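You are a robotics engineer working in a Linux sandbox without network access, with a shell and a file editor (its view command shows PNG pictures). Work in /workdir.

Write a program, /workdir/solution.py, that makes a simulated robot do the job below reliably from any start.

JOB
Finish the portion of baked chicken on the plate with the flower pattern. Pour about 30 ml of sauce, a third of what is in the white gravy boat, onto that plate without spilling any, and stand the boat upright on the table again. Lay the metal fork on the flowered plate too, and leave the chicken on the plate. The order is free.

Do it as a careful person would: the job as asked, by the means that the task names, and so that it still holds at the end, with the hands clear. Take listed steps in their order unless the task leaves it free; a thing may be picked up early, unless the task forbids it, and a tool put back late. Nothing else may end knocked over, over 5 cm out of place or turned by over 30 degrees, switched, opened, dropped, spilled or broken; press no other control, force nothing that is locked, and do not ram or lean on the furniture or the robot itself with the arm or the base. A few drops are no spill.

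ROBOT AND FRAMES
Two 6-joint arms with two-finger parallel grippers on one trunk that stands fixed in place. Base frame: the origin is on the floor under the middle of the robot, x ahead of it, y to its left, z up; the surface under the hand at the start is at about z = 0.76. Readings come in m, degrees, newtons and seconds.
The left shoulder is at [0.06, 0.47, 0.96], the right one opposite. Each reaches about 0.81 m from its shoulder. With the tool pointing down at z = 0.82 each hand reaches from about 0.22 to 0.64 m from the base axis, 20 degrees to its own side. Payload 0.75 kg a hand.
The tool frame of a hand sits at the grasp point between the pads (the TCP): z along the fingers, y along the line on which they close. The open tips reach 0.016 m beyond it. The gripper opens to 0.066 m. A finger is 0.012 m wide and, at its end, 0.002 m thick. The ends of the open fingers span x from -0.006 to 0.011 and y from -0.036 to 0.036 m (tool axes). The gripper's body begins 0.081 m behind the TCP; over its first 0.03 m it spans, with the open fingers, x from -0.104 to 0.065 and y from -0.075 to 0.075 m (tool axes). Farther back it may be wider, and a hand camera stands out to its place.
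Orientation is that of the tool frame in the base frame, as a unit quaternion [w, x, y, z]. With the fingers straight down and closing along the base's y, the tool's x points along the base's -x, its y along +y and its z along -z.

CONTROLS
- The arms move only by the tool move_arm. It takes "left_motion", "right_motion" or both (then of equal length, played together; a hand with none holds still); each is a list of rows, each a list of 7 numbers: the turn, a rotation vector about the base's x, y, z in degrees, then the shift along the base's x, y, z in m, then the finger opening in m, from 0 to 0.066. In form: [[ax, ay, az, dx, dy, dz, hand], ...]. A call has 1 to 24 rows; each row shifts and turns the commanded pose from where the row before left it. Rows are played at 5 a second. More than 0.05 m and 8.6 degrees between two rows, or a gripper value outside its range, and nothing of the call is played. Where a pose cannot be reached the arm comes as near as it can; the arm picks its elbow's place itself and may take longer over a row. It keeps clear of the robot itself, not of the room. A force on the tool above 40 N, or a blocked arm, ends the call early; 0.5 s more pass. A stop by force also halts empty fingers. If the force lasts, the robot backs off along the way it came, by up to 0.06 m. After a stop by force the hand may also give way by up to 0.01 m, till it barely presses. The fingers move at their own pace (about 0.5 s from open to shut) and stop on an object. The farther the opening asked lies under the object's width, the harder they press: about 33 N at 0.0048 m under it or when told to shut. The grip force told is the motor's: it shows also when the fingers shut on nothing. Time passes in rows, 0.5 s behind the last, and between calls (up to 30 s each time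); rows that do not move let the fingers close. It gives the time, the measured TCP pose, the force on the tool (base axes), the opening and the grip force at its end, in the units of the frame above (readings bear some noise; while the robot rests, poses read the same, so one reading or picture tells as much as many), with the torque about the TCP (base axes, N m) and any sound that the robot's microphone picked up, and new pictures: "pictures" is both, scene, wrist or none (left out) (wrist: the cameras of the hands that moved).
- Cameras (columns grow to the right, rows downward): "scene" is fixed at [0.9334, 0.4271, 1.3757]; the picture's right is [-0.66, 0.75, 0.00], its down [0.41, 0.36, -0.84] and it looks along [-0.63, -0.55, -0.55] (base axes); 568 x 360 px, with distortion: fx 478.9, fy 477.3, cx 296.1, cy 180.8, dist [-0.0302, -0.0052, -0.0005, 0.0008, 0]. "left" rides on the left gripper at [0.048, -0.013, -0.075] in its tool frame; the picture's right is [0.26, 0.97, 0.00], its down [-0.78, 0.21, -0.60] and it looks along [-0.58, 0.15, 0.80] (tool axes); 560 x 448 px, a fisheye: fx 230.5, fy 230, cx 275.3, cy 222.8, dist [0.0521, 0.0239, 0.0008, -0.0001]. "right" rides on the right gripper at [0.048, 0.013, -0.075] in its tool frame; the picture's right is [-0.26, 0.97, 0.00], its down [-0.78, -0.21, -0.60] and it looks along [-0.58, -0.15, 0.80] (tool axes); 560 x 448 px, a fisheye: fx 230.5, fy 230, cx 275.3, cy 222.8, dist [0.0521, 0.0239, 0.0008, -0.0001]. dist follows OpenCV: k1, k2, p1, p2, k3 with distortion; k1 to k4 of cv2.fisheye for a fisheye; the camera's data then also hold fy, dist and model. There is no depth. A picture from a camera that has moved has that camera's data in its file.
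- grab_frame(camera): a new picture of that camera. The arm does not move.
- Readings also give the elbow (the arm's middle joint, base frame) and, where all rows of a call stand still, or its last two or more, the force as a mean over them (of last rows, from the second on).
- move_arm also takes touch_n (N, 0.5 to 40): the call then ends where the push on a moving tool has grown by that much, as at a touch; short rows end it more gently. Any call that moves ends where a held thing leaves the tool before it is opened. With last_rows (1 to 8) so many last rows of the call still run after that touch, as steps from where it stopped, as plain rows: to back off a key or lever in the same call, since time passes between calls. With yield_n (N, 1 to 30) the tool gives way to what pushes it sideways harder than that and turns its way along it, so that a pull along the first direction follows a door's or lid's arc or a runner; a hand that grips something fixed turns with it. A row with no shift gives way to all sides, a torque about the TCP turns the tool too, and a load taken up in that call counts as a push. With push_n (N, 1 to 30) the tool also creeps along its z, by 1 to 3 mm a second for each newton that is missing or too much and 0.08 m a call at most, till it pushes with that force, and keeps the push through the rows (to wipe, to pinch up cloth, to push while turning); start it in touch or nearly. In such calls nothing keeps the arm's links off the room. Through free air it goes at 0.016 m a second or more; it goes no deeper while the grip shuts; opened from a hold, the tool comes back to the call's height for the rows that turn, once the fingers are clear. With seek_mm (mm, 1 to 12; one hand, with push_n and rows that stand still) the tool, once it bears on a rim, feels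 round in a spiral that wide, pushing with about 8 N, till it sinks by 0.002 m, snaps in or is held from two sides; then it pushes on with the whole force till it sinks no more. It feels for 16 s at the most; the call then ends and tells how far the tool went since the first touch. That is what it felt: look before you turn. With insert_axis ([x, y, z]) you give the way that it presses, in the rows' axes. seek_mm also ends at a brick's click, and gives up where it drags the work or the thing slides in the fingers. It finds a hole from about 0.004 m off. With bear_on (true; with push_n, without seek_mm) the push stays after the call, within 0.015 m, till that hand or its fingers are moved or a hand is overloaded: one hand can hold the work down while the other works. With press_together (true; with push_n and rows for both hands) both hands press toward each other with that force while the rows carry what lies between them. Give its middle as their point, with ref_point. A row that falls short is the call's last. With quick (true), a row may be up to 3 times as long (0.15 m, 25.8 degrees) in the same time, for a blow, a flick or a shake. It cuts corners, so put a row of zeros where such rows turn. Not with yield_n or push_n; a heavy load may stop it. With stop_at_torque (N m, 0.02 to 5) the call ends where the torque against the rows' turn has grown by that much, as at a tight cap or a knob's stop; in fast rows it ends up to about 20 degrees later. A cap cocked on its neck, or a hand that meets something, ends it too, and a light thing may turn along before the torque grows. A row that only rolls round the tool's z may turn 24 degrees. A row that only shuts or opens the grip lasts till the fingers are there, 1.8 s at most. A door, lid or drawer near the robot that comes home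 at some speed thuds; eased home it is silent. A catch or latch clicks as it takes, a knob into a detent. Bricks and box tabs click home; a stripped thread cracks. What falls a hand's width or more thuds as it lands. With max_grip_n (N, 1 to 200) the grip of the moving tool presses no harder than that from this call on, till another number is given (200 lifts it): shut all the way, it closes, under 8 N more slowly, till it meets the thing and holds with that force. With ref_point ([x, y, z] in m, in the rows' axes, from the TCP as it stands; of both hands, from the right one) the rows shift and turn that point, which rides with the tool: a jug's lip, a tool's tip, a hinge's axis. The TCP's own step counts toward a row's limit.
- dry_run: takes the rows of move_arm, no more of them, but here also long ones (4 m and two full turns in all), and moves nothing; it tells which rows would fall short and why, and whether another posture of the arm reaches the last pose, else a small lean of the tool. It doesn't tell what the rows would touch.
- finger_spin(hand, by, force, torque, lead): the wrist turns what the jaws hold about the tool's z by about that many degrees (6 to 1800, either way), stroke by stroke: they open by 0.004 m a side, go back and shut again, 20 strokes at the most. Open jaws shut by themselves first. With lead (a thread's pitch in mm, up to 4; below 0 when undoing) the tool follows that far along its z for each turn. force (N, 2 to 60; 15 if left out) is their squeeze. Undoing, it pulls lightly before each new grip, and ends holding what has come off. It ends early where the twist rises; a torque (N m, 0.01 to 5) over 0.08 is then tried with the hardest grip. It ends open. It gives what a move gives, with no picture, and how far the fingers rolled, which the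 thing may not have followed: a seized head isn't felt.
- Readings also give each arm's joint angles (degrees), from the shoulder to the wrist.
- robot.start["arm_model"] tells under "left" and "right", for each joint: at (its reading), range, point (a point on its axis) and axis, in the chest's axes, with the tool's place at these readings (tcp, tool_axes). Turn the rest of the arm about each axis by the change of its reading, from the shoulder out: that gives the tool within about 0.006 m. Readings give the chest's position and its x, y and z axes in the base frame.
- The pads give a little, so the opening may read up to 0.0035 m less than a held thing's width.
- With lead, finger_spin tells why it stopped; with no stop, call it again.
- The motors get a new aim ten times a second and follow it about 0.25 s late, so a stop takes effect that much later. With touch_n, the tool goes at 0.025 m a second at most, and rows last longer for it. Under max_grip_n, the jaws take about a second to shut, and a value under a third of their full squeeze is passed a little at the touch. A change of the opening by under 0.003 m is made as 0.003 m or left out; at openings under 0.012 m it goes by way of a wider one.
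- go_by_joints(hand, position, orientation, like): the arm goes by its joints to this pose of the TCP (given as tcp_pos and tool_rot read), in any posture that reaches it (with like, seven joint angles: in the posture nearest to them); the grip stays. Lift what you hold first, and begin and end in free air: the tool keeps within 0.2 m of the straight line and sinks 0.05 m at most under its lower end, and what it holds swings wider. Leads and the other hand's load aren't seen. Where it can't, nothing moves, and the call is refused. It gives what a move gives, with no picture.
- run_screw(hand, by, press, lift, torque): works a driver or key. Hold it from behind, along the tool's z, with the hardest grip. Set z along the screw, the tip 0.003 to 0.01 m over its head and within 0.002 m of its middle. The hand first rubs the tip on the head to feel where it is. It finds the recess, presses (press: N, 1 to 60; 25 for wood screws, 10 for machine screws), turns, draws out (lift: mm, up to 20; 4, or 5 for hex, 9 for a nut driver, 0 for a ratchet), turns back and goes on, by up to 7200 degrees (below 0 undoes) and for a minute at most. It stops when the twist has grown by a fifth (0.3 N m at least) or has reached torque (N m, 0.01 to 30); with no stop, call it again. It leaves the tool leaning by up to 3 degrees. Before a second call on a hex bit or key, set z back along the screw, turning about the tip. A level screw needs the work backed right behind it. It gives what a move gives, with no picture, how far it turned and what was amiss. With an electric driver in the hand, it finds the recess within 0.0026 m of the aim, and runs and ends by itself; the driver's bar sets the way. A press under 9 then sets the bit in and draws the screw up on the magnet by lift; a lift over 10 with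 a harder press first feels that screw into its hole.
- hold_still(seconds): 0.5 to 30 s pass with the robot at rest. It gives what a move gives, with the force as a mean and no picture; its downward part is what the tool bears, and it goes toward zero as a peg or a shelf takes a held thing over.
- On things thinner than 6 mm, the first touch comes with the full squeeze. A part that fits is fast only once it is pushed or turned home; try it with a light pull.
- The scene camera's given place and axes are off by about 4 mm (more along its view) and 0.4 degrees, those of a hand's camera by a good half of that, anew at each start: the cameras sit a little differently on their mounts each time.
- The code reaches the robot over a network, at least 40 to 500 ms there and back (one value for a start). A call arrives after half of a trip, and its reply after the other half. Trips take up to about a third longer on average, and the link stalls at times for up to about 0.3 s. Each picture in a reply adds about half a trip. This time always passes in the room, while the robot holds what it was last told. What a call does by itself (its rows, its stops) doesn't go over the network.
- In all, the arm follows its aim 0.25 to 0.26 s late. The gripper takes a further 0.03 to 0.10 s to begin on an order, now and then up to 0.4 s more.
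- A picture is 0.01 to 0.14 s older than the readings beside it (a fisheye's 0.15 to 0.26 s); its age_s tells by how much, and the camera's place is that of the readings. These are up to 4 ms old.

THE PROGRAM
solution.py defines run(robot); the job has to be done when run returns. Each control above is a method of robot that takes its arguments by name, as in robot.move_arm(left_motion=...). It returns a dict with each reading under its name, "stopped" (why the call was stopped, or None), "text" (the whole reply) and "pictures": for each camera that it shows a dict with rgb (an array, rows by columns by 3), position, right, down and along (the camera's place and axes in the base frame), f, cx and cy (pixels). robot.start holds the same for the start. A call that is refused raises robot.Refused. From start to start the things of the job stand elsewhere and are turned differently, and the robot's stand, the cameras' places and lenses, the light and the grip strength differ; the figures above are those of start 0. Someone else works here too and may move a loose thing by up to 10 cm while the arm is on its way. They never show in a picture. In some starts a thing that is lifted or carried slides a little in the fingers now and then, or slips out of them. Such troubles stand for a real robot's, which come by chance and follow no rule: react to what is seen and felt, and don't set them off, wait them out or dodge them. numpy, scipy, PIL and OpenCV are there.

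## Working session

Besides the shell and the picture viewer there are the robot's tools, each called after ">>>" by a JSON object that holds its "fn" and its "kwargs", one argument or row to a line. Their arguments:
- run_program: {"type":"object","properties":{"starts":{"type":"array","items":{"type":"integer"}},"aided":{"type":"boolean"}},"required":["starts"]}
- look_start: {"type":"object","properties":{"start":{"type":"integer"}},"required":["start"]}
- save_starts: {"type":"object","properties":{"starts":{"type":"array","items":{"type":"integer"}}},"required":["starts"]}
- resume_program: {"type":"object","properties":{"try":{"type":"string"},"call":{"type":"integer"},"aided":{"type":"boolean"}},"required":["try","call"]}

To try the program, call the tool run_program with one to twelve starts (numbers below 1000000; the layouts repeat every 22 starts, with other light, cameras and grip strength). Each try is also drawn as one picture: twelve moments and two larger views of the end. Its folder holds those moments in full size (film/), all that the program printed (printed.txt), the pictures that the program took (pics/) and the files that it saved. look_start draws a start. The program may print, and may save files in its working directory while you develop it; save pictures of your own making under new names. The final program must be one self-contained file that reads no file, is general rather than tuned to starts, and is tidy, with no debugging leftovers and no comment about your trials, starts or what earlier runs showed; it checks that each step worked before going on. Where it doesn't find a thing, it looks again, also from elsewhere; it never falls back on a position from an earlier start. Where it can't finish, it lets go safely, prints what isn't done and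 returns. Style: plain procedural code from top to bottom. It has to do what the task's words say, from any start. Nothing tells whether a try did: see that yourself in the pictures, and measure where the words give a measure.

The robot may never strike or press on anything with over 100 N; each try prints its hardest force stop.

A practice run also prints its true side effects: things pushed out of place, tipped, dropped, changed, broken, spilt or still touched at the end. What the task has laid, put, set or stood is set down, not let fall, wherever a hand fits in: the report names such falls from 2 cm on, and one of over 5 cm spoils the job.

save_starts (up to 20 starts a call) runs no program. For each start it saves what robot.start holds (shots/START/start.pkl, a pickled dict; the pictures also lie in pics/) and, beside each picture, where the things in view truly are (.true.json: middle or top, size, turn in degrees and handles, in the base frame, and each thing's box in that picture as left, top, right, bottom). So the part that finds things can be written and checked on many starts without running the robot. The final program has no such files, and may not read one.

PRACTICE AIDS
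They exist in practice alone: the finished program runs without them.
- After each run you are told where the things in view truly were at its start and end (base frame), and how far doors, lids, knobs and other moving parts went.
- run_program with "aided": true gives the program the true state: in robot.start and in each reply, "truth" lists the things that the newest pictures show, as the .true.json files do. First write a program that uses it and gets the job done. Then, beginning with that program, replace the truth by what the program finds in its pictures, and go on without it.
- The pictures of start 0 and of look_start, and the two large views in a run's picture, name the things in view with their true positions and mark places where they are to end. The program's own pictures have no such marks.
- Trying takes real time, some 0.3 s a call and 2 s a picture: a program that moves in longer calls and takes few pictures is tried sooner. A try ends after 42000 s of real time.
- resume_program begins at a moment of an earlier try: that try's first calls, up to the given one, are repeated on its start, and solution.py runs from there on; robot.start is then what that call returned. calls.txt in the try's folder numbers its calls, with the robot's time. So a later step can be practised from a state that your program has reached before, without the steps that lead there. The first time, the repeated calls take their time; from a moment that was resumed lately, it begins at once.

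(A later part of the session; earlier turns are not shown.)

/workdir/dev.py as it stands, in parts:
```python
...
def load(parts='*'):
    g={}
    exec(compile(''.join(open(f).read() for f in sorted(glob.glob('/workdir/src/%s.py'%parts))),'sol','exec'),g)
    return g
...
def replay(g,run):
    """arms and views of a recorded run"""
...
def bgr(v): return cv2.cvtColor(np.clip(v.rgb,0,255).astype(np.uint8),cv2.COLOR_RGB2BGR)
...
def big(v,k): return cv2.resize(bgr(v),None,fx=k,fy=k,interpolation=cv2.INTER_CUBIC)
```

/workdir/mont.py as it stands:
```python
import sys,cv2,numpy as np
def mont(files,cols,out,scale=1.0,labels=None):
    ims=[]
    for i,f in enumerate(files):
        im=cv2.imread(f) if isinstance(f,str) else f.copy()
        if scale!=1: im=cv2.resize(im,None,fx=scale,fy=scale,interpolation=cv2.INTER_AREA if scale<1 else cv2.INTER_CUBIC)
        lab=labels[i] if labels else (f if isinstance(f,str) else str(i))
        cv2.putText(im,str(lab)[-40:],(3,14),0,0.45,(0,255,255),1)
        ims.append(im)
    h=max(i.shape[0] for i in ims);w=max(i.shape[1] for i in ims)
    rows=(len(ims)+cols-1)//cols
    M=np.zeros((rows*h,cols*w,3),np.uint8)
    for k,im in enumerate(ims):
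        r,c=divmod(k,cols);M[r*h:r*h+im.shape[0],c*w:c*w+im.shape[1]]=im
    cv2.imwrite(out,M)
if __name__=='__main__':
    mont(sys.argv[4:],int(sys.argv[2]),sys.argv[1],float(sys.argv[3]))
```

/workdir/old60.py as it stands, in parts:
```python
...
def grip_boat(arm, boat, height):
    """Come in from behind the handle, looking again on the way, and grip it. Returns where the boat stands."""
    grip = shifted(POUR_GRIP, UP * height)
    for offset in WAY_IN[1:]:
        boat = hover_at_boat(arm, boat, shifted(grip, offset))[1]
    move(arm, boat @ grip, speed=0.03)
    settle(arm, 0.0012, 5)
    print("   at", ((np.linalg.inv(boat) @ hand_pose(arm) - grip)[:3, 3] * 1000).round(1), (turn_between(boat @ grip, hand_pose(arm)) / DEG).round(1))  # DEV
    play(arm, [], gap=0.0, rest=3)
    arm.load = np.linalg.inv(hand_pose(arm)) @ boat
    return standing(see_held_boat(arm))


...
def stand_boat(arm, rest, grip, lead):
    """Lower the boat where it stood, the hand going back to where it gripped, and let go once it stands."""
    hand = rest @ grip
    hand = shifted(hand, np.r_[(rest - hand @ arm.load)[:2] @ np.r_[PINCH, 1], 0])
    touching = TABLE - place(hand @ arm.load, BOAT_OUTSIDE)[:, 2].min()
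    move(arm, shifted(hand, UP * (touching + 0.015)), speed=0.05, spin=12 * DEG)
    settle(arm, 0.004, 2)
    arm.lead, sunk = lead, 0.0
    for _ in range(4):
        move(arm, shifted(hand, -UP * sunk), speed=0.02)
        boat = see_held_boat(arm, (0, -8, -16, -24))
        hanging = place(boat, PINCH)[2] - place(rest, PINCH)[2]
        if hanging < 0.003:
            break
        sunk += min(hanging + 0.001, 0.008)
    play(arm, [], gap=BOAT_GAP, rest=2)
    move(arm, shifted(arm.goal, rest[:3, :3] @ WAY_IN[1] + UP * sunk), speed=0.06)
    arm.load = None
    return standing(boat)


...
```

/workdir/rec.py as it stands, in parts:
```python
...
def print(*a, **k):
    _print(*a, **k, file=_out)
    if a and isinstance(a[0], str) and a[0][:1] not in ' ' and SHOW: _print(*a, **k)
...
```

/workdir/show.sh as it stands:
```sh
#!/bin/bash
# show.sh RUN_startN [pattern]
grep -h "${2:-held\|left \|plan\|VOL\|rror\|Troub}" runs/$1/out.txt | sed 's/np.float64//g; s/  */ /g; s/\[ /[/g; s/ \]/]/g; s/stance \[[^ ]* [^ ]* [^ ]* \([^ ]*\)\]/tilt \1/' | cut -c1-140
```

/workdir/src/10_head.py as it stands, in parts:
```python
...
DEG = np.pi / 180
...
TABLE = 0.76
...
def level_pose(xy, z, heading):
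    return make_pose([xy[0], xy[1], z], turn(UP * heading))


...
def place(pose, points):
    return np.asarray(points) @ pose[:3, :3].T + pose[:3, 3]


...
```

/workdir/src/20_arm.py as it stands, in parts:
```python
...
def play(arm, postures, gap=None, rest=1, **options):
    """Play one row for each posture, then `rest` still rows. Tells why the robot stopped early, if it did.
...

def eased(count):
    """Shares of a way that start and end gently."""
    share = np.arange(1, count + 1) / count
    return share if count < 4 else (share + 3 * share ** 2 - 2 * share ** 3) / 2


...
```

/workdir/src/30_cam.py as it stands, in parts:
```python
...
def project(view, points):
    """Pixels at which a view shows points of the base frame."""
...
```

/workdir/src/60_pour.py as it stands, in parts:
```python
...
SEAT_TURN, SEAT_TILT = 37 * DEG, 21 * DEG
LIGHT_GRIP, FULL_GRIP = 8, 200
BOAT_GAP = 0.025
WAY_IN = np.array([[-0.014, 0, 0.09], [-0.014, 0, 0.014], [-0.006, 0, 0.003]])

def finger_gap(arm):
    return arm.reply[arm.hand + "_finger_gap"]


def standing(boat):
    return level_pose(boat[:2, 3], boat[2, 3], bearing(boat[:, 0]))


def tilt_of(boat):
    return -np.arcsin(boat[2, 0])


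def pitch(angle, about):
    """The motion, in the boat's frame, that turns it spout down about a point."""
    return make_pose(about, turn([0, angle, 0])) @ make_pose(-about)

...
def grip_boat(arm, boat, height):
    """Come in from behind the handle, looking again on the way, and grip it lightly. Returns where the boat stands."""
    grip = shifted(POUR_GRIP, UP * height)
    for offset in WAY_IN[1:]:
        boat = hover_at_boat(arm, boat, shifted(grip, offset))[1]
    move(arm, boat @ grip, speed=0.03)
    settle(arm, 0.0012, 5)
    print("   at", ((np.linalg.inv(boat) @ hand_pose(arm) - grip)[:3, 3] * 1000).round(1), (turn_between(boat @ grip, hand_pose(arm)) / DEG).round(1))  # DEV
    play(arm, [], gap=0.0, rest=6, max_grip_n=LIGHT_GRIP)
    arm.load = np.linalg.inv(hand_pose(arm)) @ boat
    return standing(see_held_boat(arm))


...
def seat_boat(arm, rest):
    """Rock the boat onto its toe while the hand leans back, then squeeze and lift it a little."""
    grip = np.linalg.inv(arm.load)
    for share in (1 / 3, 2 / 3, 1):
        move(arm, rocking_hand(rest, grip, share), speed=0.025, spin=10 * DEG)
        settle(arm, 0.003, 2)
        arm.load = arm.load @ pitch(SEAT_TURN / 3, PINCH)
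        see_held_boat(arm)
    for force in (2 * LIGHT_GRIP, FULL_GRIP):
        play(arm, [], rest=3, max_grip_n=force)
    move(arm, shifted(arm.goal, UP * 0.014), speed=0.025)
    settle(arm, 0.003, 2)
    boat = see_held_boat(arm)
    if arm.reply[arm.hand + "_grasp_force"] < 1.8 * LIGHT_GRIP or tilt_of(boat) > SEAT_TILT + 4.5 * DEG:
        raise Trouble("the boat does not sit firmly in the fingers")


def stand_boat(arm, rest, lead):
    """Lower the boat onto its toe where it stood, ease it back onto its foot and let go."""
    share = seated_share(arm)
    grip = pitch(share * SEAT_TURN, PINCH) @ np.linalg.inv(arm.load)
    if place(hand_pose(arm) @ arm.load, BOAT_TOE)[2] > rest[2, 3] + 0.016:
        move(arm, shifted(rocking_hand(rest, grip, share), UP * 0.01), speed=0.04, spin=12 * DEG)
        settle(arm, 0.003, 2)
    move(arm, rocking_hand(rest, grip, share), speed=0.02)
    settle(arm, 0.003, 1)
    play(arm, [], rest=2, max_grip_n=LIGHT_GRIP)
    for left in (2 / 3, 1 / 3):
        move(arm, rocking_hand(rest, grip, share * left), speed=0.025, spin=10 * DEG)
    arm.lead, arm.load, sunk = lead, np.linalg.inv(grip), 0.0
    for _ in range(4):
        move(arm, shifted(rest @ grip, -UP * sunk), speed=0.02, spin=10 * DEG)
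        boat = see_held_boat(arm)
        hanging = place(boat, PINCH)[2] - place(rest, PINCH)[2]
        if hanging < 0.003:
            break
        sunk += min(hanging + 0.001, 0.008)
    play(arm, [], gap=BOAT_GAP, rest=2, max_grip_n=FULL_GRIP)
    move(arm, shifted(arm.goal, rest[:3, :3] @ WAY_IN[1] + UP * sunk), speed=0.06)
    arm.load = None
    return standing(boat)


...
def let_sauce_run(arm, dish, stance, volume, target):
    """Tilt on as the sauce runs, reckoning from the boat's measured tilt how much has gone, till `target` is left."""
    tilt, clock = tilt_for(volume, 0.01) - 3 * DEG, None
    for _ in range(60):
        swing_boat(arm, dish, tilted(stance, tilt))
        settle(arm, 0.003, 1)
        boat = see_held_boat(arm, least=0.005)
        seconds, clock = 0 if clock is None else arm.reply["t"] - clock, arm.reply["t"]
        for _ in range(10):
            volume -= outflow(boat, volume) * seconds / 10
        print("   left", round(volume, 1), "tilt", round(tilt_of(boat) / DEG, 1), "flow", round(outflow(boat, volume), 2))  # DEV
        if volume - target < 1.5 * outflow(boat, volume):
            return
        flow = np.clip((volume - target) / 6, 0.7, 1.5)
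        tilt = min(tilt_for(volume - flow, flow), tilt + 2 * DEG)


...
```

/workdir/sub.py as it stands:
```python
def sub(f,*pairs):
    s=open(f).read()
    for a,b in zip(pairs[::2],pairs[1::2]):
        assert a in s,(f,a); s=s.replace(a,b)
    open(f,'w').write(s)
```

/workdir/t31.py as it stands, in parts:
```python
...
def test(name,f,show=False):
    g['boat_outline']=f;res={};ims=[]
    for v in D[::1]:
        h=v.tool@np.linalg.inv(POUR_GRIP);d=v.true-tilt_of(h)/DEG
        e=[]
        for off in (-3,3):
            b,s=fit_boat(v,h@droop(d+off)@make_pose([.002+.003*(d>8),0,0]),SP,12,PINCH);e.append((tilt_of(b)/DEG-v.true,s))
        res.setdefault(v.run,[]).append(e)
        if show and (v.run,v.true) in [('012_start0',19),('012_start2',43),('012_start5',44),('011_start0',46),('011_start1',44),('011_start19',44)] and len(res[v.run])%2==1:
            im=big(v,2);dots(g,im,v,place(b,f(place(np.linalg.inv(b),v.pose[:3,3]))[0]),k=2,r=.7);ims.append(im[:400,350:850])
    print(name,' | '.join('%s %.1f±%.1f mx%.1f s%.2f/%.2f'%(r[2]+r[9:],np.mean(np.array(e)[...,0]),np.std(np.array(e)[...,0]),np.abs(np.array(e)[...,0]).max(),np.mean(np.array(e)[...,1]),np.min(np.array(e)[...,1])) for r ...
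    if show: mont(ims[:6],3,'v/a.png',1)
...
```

>>> {"fn": "run_program", "kwargs": {
  "starts": [0,19,8],
  "aided": true
}}

```text
start 0: the program ran to its end; ended at 257 s after 158 calls; force stops 0; side effects: none; picture: runs/015_start0/film.png
truly, at the start (base frame, m): gravy boat middle [0.34, 0.115, 0.797], turned 90.0 degrees; flowered plate middle [0.54, 0.0, 0.771], turned 90.0 degrees; table top [0.58, 0.15, 0.76], turned 90.0 degrees; dinner fork middle [0.328, -0.112, 0.768], turned -123.0 degrees; pepper mill middle [0.41, -0.245, 0.85], turned 90.0 degrees; salt shaker middle [0.32, -0.25, 0.804], turned 90.0 degrees; tumbler middle [0.54, -0.27, 0.806], turned 90.0 degrees; lump of baked cheese with spinach middle [0.431, 0.276, 0.769]; baked cheese curd middle [0.46, 0.292, 0.768]; spinach clump middle [0.438, 0.327, 0.768]; baked chicken thigh middle [0.589, -0.027, 0.789]; dinner plate middle [0.43, -0.45, 0.779], turned 90.0 degrees; dinner plate middle [0.43, -0.45, 0.772], turned 90.0 degrees; tumbler middle [0.655, -0.26, 0.806], turned 90.0 degrees; baked cheese curd middle [0.508, 0.298, 0.767]; spinach clump middle [0.526, 0.334, 0.769]
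truly, at the end (base frame, m): gravy boat middle [0.341, 0.112, 0.797], turned 91.0 degrees; flowered plate middle [0.54, 0.0, 0.771], turned 90.0 degrees; table top [0.58, 0.15, 0.76], turned 90.0 degrees; dinner fork middle [0.328, -0.112, 0.768], turned -123.0 degrees; pepper mill middle [0.41, -0.245, 0.85], turned 90.0 degrees; lump of baked cheese with spinach middle [0.441, 0.397, 0.767]; salt shaker middle [0.32, -0.25, 0.804], turned 90.0 degrees; spinach clump middle [0.438, 0.327, 0.768]; dinner plate middle [0.43, -0.45, 0.779], turned 90.0 degrees; baked chicken thigh middle [0.5, 0.395, 0.776]; lump of baked cheese with spinach middle [0.431, 0.276, 0.769]; dinner plate middle [0.43, -0.45, 0.772], turned 90.0 degrees; baked cheese curd middle [0.46, 0.292, 0.768]; spinach clump middle [0.556, 0.359, 0.772]; tumbler middle [0.54, -0.27, 0.806], turned 90.0 degrees; baked chicken thigh middle [0.582, 0.271, 0.776]
VOL 89.7 29.6

start 19: the program ran to its end; ended at 269 s after 162 calls; force stops 0; side effects: none; picture: runs/015_start19/film.png
truly, at the start (base frame, m): gravy boat middle [0.34, 0.115, 0.797], turned 90.0 degrees; flowered plate middle [0.54, 0.0, 0.771], turned 90.0 degrees; table top [0.58, 0.15, 0.76], turned 90.0 degrees; dinner fork middle [0.361, -0.105, 0.768], turned 91.0 degrees; pepper mill middle [0.41, -0.245, 0.85], turned 90.0 degrees; salt shaker middle [0.32, -0.25, 0.804], turned 90.0 degrees; lump of baked cheese with spinach middle [0.431, 0.276, 0.769]; baked cheese curd middle [0.46, 0.292, 0.768]; spinach clump middle [0.438, 0.327, 0.768]; baked cheese curd middle [0.508, 0.298, 0.767]; spinach clump middle [0.526, 0.334, 0.769]; baked chicken thigh middle [0.582, 0.271, 0.776]; lump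 of baked cheese with spinach middle [0.441, 0.397, 0.767]; tumbler middle [0.54, -0.27, 0.806], turned 90.0 degrees; baked chicken thigh middle [0.5, 0.395, 0.776]; foil-lined baking pan middle [0.598, 0.301, 0.788], turned -10.0 degrees
truly, at the end (base frame, m): gravy boat middle [0.34, 0.11, 0.797], turned 90.0 degrees; flowered plate middle [0.54, 0.0, 0.771], turned 90.0 degrees; table top [0.58, 0.15, 0.76], turned 90.0 degrees; dinner fork middle [0.361, -0.105, 0.768], turned 91.0 degrees; pepper mill middle [0.41, -0.245, 0.85], turned 90.0 degrees; salt shaker middle [0.32, -0.25, 0.804], turned 90.0 degrees; lump of baked cheese with spinach middle [0.441, 0.397, 0.767]; spinach clump middle [0.438, 0.327, 0.768]; dinner plate middle [0.43, -0.45, 0.779], turned 90.0 degrees; lump of baked cheese with spinach middle [0.431, 0.276, 0.769]; dinner plate middle [0.43, -0.45, 0.772], turned 90.0 degrees; baked chicken thigh middle [0.5, 0.395, 0.776]; baked cheese curd middle [0.46, 0.292, 0.768]; baked cheese curd middle [0.508, 0.298, 0.767]; spinach clump middle [0.526, 0.334, 0.769]; tumbler middle [0.54, -0.27, 0.806], turned 90.0 degrees
VOL 90.7 31.9

start 8: the program ran to its end; ended at 221 s after 157 calls; force stops 0; side effects: none; picture: runs/015_start8/film.png
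truly, at the start (base frame, m): gravy boat middle [0.34, 0.065, 0.797], turned 90.0 degrees; flowered plate middle [0.54, -0.05, 0.771], turned 90.0 degrees; table top [0.58, 0.1, 0.76], turned 90.0 degrees; dinner fork middle [0.487, -0.221, 0.768], turned 179.0 degrees; lump of baked cheese with spinach middle [0.431, 0.226, 0.769]; pepper mill middle [0.41, -0.295, 0.85], turned 90.0 degrees; baked cheese curd middle [0.46, 0.242, 0.768]; salt shaker middle [0.32, -0.3, 0.804], turned 90.0 degrees; spinach clump middle [0.438, 0.277, 0.768]; baked cheese curd middle [0.508, 0.248, 0.767]; spinach clump middle [0.526, 0.284, 0.769]; baked chicken thigh middle [0.582, 0.221, 0.776]; lump of baked cheese with spinach middle [0.441, 0.347, 0.767]; baked chicken thigh middle [0.5, 0.345, 0.776]; foil-lined baking pan middle [0.598, 0.251, 0.788], turned -10.0 degrees; baked chicken thigh middle [0.589, -0.077, 0.789]
truly, at the end (base frame, m): gravy boat middle [0.339, 0.063, 0.797], turned 90.0 degrees; flowered plate middle [0.54, -0.05, 0.771], turned 90.0 degrees; table top [0.58, 0.1, 0.76], turned 90.0 degrees; dinner fork middle [0.487, -0.221, 0.768], turned 179.0 degrees; pepper mill middle [0.41, -0.295, 0.85], turned 90.0 degrees; salt shaker middle [0.32, -0.3, 0.804], turned 90.0 degrees; lid middle [0.36, 0.56, 0.821], turned 94.0 degrees; lump of baked cheese with spinach middle [0.441, 0.347, 0.767]; dinner plate middle [0.43, -0.5, 0.779], turned 90.0 degrees; baked chicken thigh middle [0.5, 0.345, 0.776]; spinach clump middle [0.438, 0.277, 0.768]; dinner plate middle [0.43, -0.5, 0.772], turned 90.0 degrees; tumbler middle [0.54, -0.32, 0.806], turned 90.0 degrees; food box middle [0.36, 0.56, 0.791], turned 94.0 degrees; lump of baked cheese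 with spinach middle [0.431, 0.226, 0.769]; baked cheese curd middle [0.46, 0.242, 0.768]
VOL 89.7 30.3
```

```bash
cd /workdir; ./show.sh 015_start0 | sed 's/held t //' | cut -c1-110; python3 - <<'E'
from dev import *
g=load();ims=[]
for s in (0,19,8):
    log,arms,V=replay(g,f'015_start{s}');ims.append(big(V[-1],2)[60:560,300:860])
    W=[v for v in V if v.tag=='held' and v.hand=='left' and v.truth['gravy boat']['tilt']>=44];ims.append(big(W[0],2)[0:500,300:860])
mont(ims[::2]+ims[1::2],3,'v/a.png',.8)
E
```

```text
 cal left 4 cost 13.1 [-1.7 -0. -0.2 1.9 1.7 -1.2] [-0.5 1.5 3.] [0.5438 0.007 0.7813]
plan [-21. 28. -65. 21.] 5.2
 130.8 0.96 slip [0.2 -0.6 -0.1] [-2.6 0.6 -0.5] tilt -0.343 low 0.0024 gap 0.0086 9.3 true 0
 135.1 0.92 slip [-0.1 9.9 -0.3] [-3. -0.2 -1.4] tilt 5.149 low 0.0032 gap 0.0084 8.8 true 6
 138.4 0.93 slip [0.2 22.7 0.1] [-2.9 0.3 -1.5] tilt 12.635 low 0.0039 gap 0.0084 8.7 true 13
 140.5 0.97 slip [-0. 34.9 -0.3] [-1.8 0.4 -0.3] tilt 19.922 low 0.0045 gap 0.0084 8.7 true 20
 146.1 0.97 slip [-0. 35.2 -0.3] [-1.6 0.4 -0.2] tilt 20.089 low 0.0173 gap 0.0082 24.8 true 20
 149.1 0.96 slip [-0. 35.2 -0.2] [-1.4 0.4 -0.3] tilt 20.698 low 0.0362 gap 0.0082 24.5 true 21
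 152.4 0.89 slip [0. 35.2 -0.2] [-2. 0.5 -0.1] tilt 20.653 low 0.0408 gap 0.0082 24.6 true 21
 155.8 0.77 slip [-0. 37.9 -0.3] [-2.3 0.4 -0.6] tilt 23.303 low 0.0343 gap 0.0082 24.7 true 24
 158.1 0.7 slip [-0.1 37.9 -0.3] [-2.4 0.4 -0.6] tilt 21.269 low 0.0415 gap 0.008 24.3 true 22
 160.6 0.78 slip [0.2 38.1 -0.3] [-1.9 0.2 -0.8] tilt 21.012 low 0.0407 gap 0.008 24.5 true 21
 165.3 0.75 slip [0.2 37.1 -0.9] [-1.5 -0.7 -1.1] tilt 32.501 low 0.0259 gap 0.008 24.9 true 33
 left 89.7 tilt 33.3 flow 0.0
 168.3 0.7 slip [0.2 37.5 -0.5] [-2.6 -0.1 -0.6] tilt 34.939 low 0.0258 gap 0.008 24.2 true 35
 left 89.7 tilt 35.4 flow 0.0
 171.3 0.75 slip [0. 37.7 -1.1] [-2. -1. -0.7] tilt 36.652 low 0.0282 gap 0.008 24.2 true 37
 left 89.2 tilt 36.8 flow 0.16
 174.3 0.77 slip [0.2 37.9 -0.1] [-1.7 0.4 -0.9] tilt 39.092 low 0.0278 gap 0.008 24.4 true 39
 left 86.6 tilt 39.1 flow 0.76
 176.0 0.8 slip [0.2 40. -0.1] [-1.5 0.4 -1.6] tilt 42.742 low 0.0294 gap 0.0082 24.7 true 43
 left 82.3 tilt 42.7 flow 2.18
 177.4 0.81 slip [0.1 40. -0.1] [-1.4 0.4 -1.6] tilt 41.827 low 0.0333 gap 0.0082 24.9 true 42
 left 80.2 tilt 41.8 flow 1.39
 180.1 0.81 slip [0.2 40. -0.2] [-1.2 0.4 -1.6] tilt 41.848 low 0.0363 gap 0.0082 24.8 true 42
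 left 76.9 tilt 41.8 flow 1.04
 182.6 0.71 slip [0.2 39.8 -0.3] [-3.7 0.1 -0.9] tilt 42.253 low 0.035 gap 0.0082 24.8 true 43
 left 73.9 tilt 42.4 flow 1.03
 185.5 0.76 slip [0.2 40. -0.] [-1.6 0.4 -1.5] tilt 43.485 low 0.0355 gap 0.0082 25.0 true 44
 left 70.2 tilt 43.5 flow 1.08
 188.3 0.78 slip [0.2 40. -0.1] [-1.3 0.4 -1.7] tilt 45.271 low 0.0301 gap 0.0082 24.5 true 45
 left 65.8 tilt 45.2 flow 1.29
 189.8 0.69 slip [0.1 39.9 -0.1] [-1.5 0.4 -1.6] tilt 45.026 low 0.0305 gap 0.0082 24.9 true 45
 left 64.1 tilt 45.1 flow 1.07
 192.6 0.76 slip [0.2 40. -0.1] [-1.2 0.4 -1.6] tilt 44.255 low 0.0286 gap 0.0082 24.7 true 45
 left 62.0 tilt 44.2 flow 0.64
 195.3 0.76 slip [0.2 39.8 -0.1] [-1.6 0.4 -1.5] tilt 44.969 low 0.0264 gap 0.0082 24.5 true 45
 left 59.9 tilt 45.1 flow 0.71
 204.5 0.61 slip [-0. 40.1 -0.2] [-1.5 0.5 -1.6] tilt 21.687 low 0.0488 gap 0.0082 24.2 true 22
 208.1 0.85 slip [0.1 40. -0.3] [-2.8 0.3 -1.1] tilt 21.275 low 0.0446 gap 0.0082 24.4 true 22
 210.4 0.8 slip [0.1 40.1 -0.2] [-2. 0.4 -1.4] tilt 21.495 low 0.0467 gap 0.0082 24.8 true 22
 212.7 0.84 slip [0. 40. -0.3] [-2.5 0.2 -1.2] tilt 21.152 low 0.0488 gap 0.0082 24.9 true 22
 214.9 0.92 slip [-0. 43. -0.4] [-1.9 0.1 -2.] tilt 24.143 low 0.0452 gap 0.0084 25.0 true 24
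 226.1 0.95 slip [1.1 -0.1 -0.7] [-3.7 -1.4 -2.3] tilt -0.138 low 0.0022 gap 0.0084 6.0 true 0
VOL 89.73343496076554 60.17719716888271 29.55623779188283
```

View /workdir/v/a.png

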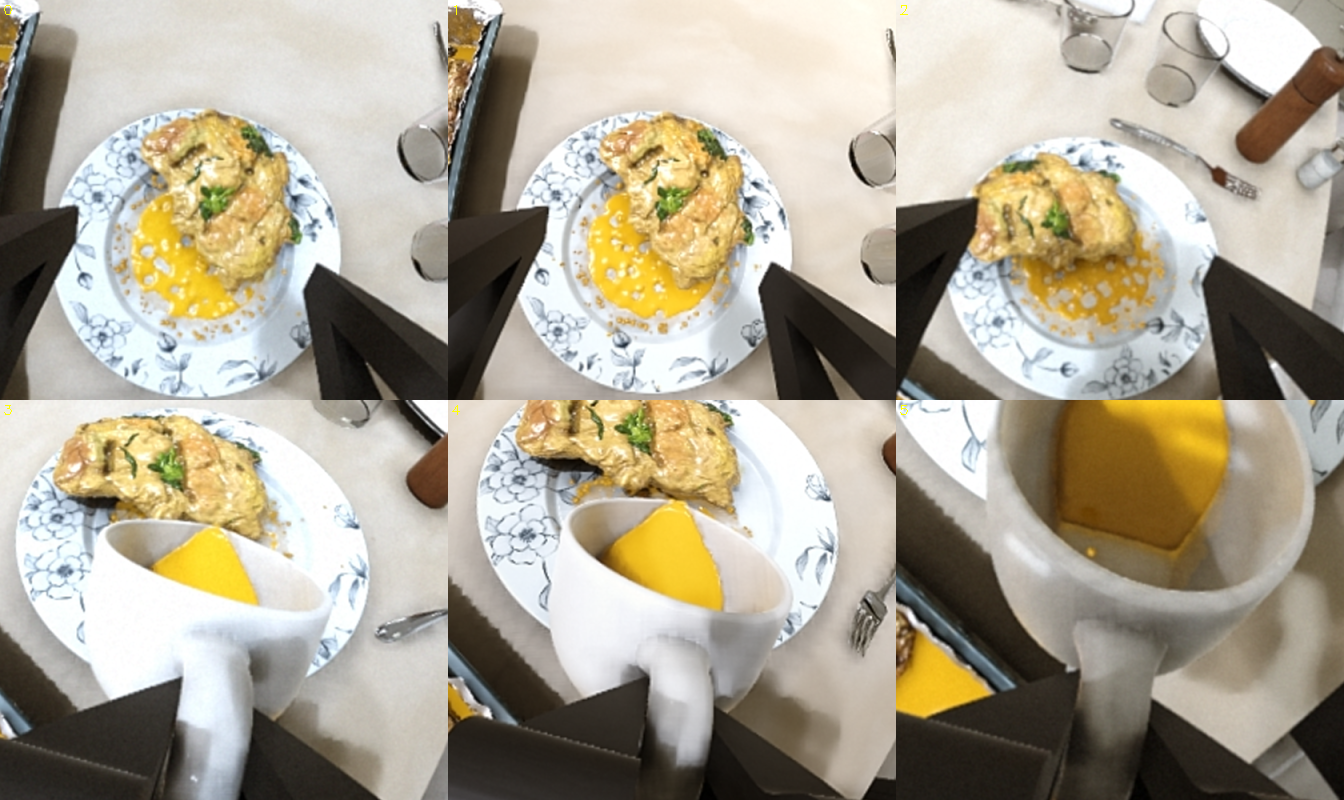

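```bash
cd /workdir; ./show.sh 015_start8 held | sed 's/held t //' | cut -c1-110 | (head -8; echo ...; tail -4); ./show.sh 015_start19 held | sed 's/held t //' | awk '{printf "%s/%s/%s ", $1,$2,$5}'; echo; grep -h "plate shifts\|near\| at " runs/015_start*/out.txt | sed 's/  */ /g'
```

```text
 117.3 0.91 slip [0.4 -0.5 0.4] [-2.9 -0.6 -2.] tilt -0.308 low 0.0024 gap 0.008 19.5 true 0
 120.9 0.95 slip [0.5 0.2 0.1] [-2.8 -0.6 -1.9] tilt -4.643 low 0.0196 gap 0.008 19.9 true 5
 122.7 0.84 slip [0.6 0.2 0.1] [-2.9 -0.6 -1.8] tilt -9.587 low 0.0376 gap 0.008 20.1 true 9
 124.5 0.93 slip [0.2 0.2 0.7] [-3. 0.3 -1.6] tilt -15.235 low 0.0601 gap 0.008 19.7 true 15
 129.5 0.89 slip [0.8 0.2 -0.2] [-3.1 -0.5 -1.4] tilt -15.339 low 0.0722 gap 0.008 19.5 true 15
 136.5 0.89 slip [0.9 0.3 0.3] [-2.6 0. -2.1] tilt 21.256 low 0.0307 gap 0.008 19.7 true 22
 139.6 0.91 slip [1.1 0.4 -0.] [-2.6 -0.4 -2.2] tilt 21.112 low 0.0303 gap 0.008 20.1 true 21
 141.8 0.86 slip [1.1 0.4 -0.] [-2.6 -0.4 -2.1] tilt 21.363 low 0.0286 gap 0.008 20.0 true 22
...
134.9/0.99/-0.5 139.4/0.89/11. 142.7/0.94/22.2 144.8/0.93/34. 150.6/0.95/35.1 153.8/0.91/35.1 157.3/0.88/35.1 160.8/0.84/35.1 163.1/0.82/35.1 165.5/0.8/35.1 170.4/0.8/33.1 173.6/0.76/33.1 176.7/0.73/33.2 178.7/0.7/33.3 181.8/0.76/33.3 184.8/0.79/33.3 187.5/0.61/33.3 189.3/0.74/33.4 191.1/0.76/33.4 192.6/0.72/33.2 194.4/0.77/33.3 197.1/0.74/33.3 200.1/0.73/33.3 203.0/0.75/33.2 213.6/0.75/35.2 217.4/0.8/35.3 220.9/0.86/35.2 223.3/0.94/35.3 225.7/0.91/35.3 238.0/0.9/1.1 
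 near 0.97 [ 1.2 -0.7 0.9] [-0.3 -0.1 0.2]
 near 0.88 [0.3 1.4 0.7] [-0.2 -0.3 -0.1]
 near 0.96 [-0. 0.2 -0.1] [-0.1 -0.2 0.3]
 at [-0.6 -0.7 -0.1] [0.1 0.4 0.1]
 plate shifts [0.0025 0.0017]
 near 0.87 [-1.4 -1.7 -0.7] [-0.4 -0. 1.2]
 near 0.94 [-0. -0.2 0.3] [-0.2 0. 0.4]
 near 0.92 [-1. 0.6 1.1] [-0.3 -0. 0.3]
 near 0.95 [0.3 0.1 0.2] [-0.3 -0.3 -0.5]
 at [-0.6 -0.1 -0.8] [ 0.1 -0. 0.4]
 plate shifts [0.0017 0. ]
 near 0.94 [-0.3 -1. -2. ] [-0.5 -0.2 1.1]
 near 0.96 [1.5 0.5 1.2] [-0.1 0.3 -0.3]
 near 0.9 [0.8 1.1 1.4] [-0.2 0.2 0. ]
 near 0.95 [-0.1 0.2 0.2] [-0.3 0.2 0.1]
 at [-0. -1. -2.7] [0.3 0.2 0. ]
 plate shifts [0.0001]
 near 0.97 [-1.4 -1.2 -2. ] [-0.3 0.1 -0.2]
```

```bash
cd /workdir; grep -n "max_grip" runs/015_start8/calls.txt | head -2 | cut -c1-200; sed -n '60,64p' runs/015_start8/calls.txt | cut -c1-120; cat > solution.py <<'E'
def run(robot):
    def go(gap, rows=4, **k):
        r = robot.move_arm(left_motion=[[0]*6+[gap]]*rows, pictures="none", **k)
        return f"({gap},{k.get('max_grip_n','')})>{r['left_grasp_force']}/{r['left_finger_gap']*1000:.1f}", r
    for i in range(4):
        o = [go(0, 8, max_grip_n=6)[0], go(0)[0], go(.0032, max_grip_n=200)[0], go(0, max_grip_n=6)[0], go(0)[0], go(.025, max_grip_n=200)[0]]
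        print(*o)
    for i in range(3):
        t, r = go(0); g = r['left_finger_gap']
        o = [t, go(round(g - .0008, 4))[0], go(0)[0], go(round(g - .0004, 4))[0], go(0)[0], go(round(g - .0012, 4))[0], go(.025)[0], go(round(g - .0008, 4))[0], go(.025)[0]]
        print(*o)
E
./show.sh 015_start19 "held" | awk '{printf "%s:%s ", $(NF-7),$NF}'
```

```text
60 117.3 s move_arm
61 117.4 s grab_frame
62 118.9 s move_arm
63 119.9 s move_arm
64 120.9 s move_arm
-0.289:0 5.917:6 12.15:12 19.081:19 19.871:20 20.682:21 20.53:21 20.604:21 20.671:21 20.857:21 31.334:32 35.317:36 36.685:37 38.562:39 40.025:40 40.936:41 42.314:43 43.355:44 43.835:44 44.672:45 45.299:46 44.847:45 44.561:45 45.758:46 23.097:23 21.921:22 21.271:22 21.267:22 20.886:21 0.704:1 
```

>>> {"fn": "resume_program", "kwargs": {
  "try": "015_start8",
  "call": 59
}}

```text
start 8: the program ran to its end; ended at 216 s after 51 calls; force stops 0; side effects: none; picture: runs/016_start8/film.png
truly, at the start (base frame, m): gravy boat middle [0.34, 0.065, 0.797], turned 90.0 degrees; flowered plate middle [0.54, -0.05, 0.771], turned 90.0 degrees; table top [0.58, 0.1, 0.76], turned 90.0 degrees; dinner fork middle [0.487, -0.221, 0.768], turned 179.0 degrees; lump of baked cheese with spinach middle [0.431, 0.226, 0.769]; pepper mill middle [0.41, -0.295, 0.85], turned 90.0 degrees; baked cheese curd middle [0.46, 0.242, 0.768]; salt shaker middle [0.32, -0.3, 0.804], turned 90.0 degrees; spinach clump middle [0.438, 0.277, 0.768]; baked cheese curd middle [0.508, 0.248, 0.767]; spinach clump middle [0.526, 0.284, 0.769]; baked chicken thigh middle [0.582, 0.221, 0.776]; lump of baked cheese with spinach middle [0.441, 0.347, 0.767]; baked chicken thigh middle [0.5, 0.345, 0.776]; foil-lined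 baking pan middle [0.598, 0.251, 0.788], turned -10.0 degrees; baked chicken thigh middle [0.589, -0.077, 0.789]
truly, at the end (base frame, m): gravy boat middle [0.339, 0.062, 0.797], turned 91.0 degrees; flowered plate middle [0.54, -0.05, 0.771], turned 90.0 degrees; table top [0.58, 0.1, 0.76], turned 90.0 degrees; dinner fork middle [0.487, -0.221, 0.768], turned 179.0 degrees; lump of baked cheese with spinach middle [0.431, 0.226, 0.769]; baked cheese curd middle [0.46, 0.242, 0.768]; spinach clump middle [0.438, 0.277, 0.768]; baked cheese curd middle [0.508, 0.248, 0.767]; lump of baked cheese with spinach middle [0.441, 0.347, 0.767]; spinach clump middle [0.526, 0.284, 0.769]; pepper mill middle [0.41, -0.295, 0.85], turned 90.0 degrees; baked chicken thigh middle [0.582, 0.221, 0.776]; baked chicken thigh middle [0.5, 0.345, 0.776]; spinach clump middle [0.556, 0.309, 0.772]; foil-lined baking pan middle [0.598, 0.251, 0.788], turned -10.0 degrees; salt shaker middle [0.32, -0.3, 0.804], turned 90.0 degrees
(0,6)>4.3/8.3 (0,)>3.8/8.4 (0.0032,200)>4.6/8.4 (0,6)>4.3/8.4 (0,)>4.6/8.4 (0.025,200)>0.1/25.4
(0,6)>7.1/8.5 (0,)>7.0/8.5 (0.0032,200)>6.7/8.5 (0,6)>7.6/8.5 (0,)>6.9/8.5 (0.025,200)>0.0/25.4
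(0,6)>5.0/8.6 (0,)>4.3/8.6 (0.0032,200)>5.1/8.6 (0,6)>4.4/8.6 (0,)>4.4/8.6 (0.025,200)>0.1/24.7
(0,6)>12.3/8.6 (0,)>12.6/8.6 (0.0032,200)>13.2/8.6 (0,6)>12.8/8.6 (0,)>12.9/8.6 (0.025,200)>0.1/24.6
(0,)>25.9/8.8 (0.008,)>3.8/9.1 (0,)>25.7/8.6 (0.0084,)>25.7/8.6 (0,)>25.6/8.6 (0.0076,)>6.3/9.1 (0.025,)>0.1/25.1 (0.008,)>15.6/9.2 (0.025,)>0.1/25.2
(0,)>25.5/8.9 (0.0081,)>3.9/9.2 (0,)>25.7/8.8 (0.0085,)>26.2/8.8 (0,)>26.1/8.8 (0.0077,)>6.1/9.1 (0.025,)>0.0/25.2 (0.0081,)>14.8/9.1 (0.025,)>0.1/25.1
(0,)>25.4/8.8 (0.008,)>3.5/9.2 (0,)>25.7/8.8 (0.0084,)>26.2/8.8 (0,)>26.0/8.8 (0.0076,)>6.0/9.0 (0.025,)>0.1/25.0 (0.008,)>15.9/9.4 (0.025,)>0.2/25.4
```

```bash
cd /workdir; python3 - <<'E'
from sub import sub
sub('src/60_pour.py','''    for force in (2 * LIGHT_GRIP, FULL_GRIP):
        play(arm, [], rest=3, max_grip_n=force)
''','    squeeze(arm)\n','LIGHT_GRIP, FULL_GRIP = 8, 200\n','',
'play(arm, [], gap=BOAT_GAP, rest=2, max_grip_n=FULL_GRIP)','play(arm, [], gap=BOAT_GAP, rest=2)',
'    play(arm, [], rest=2, max_grip_n=LIGHT_GRIP)\n','    ease_grip(arm)\n',
'play(arm, [], gap=0.0, rest=6, max_grip_n=LIGHT_GRIP)','squeeze(arm)',' and grip it lightly.',' and grip it.',
'''    grip = np.linalg.inv(arm.load)
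    for share in (1 / 3''','''    grip = np.linalg.inv(arm.load)
    ease_grip(arm)
    for share in (1 / 3''',
'''arm.reply[arm.hand + "_grasp_force"] < 1.8 * LIGHT_GRIP or tilt_of(boat) > SEAT_TILT + 4.5 * DEG''','tilt_of(boat) > SEAT_TILT + 6 * DEG',
'''def finger_gap(arm):
    return arm.reply[arm.hand + "_finger_gap"]


''','','least=0.005','least=0.003')
sub('src/20_arm.py','def eased(count):','''def finger_gap(arm):
    return arm.reply[arm.hand + "_finger_gap"]


def squeeze(arm):
    play(arm, [], gap=0.0, rest=3)


def ease_grip(arm):
    """Slacken a full squeeze to about a quarter, so that what is held can turn between the fingers."""
    if arm.gap == 0:
        play(arm, [], gap=finger_gap(arm) - 0.0012, rest=3)


def eased(count):''')
E
cat > t34.py <<'E'
from dev import *
g=load();globals().update(g)
D=[];ims=[]
for r in ['012_start2','012_start5','014_start15','015_start0','015_start19','015_start8']:
    log,arms,V=replay(g,r);f=log[0][2]['truth'];f=[t for t in f if t['name']=='dinner fork'][0]
    for v in V:
        if v.tag in('survey','fork'):
            D.append(SimpleNamespace(run=r,hand=v.hand,tag=v.tag,lens={k:x for k,x in v.lens.items()},pose=v.pose,fork=f,plate=v.truth['flowered plate']['centre']))
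            F=level_pose(f['centre'],TABLE+.006,f['yaw']*DEG)
            X,Y=np.meshgrid(np.arange(-.125,.125,.0008),np.arange(.035,-.035,-.0008))
            ims.append(cv2.remap(bgr(v),project(v,place(F,np.stack([X,Y,0*X],-1))).astype(np.float32),None,cv2.INTER_CUBIC))
print(f,[(d.hand,d.tag) for d in D[:5]],len(D))
pickle.dump(D,open('fork.pkl','wb'))
mont(ims,5,'v/a.png',1,labels=[d.run[9:]+d.hand[0] for d in D])
E
python3 t34.py
```

```text
{'name': 'dinner fork', 'centre': [0.487, -0.221, 0.768], 'size': [0.198, 0.028, 0.015], 'yaw': 179.0, 'tilt': 3, 'foot_top_z': [0.759, 0.776]} [('left', 'survey'), ('right', 'survey'), ('scene', 'survey'), ('left', 'fork'), ('right', 'fork')] 30
```

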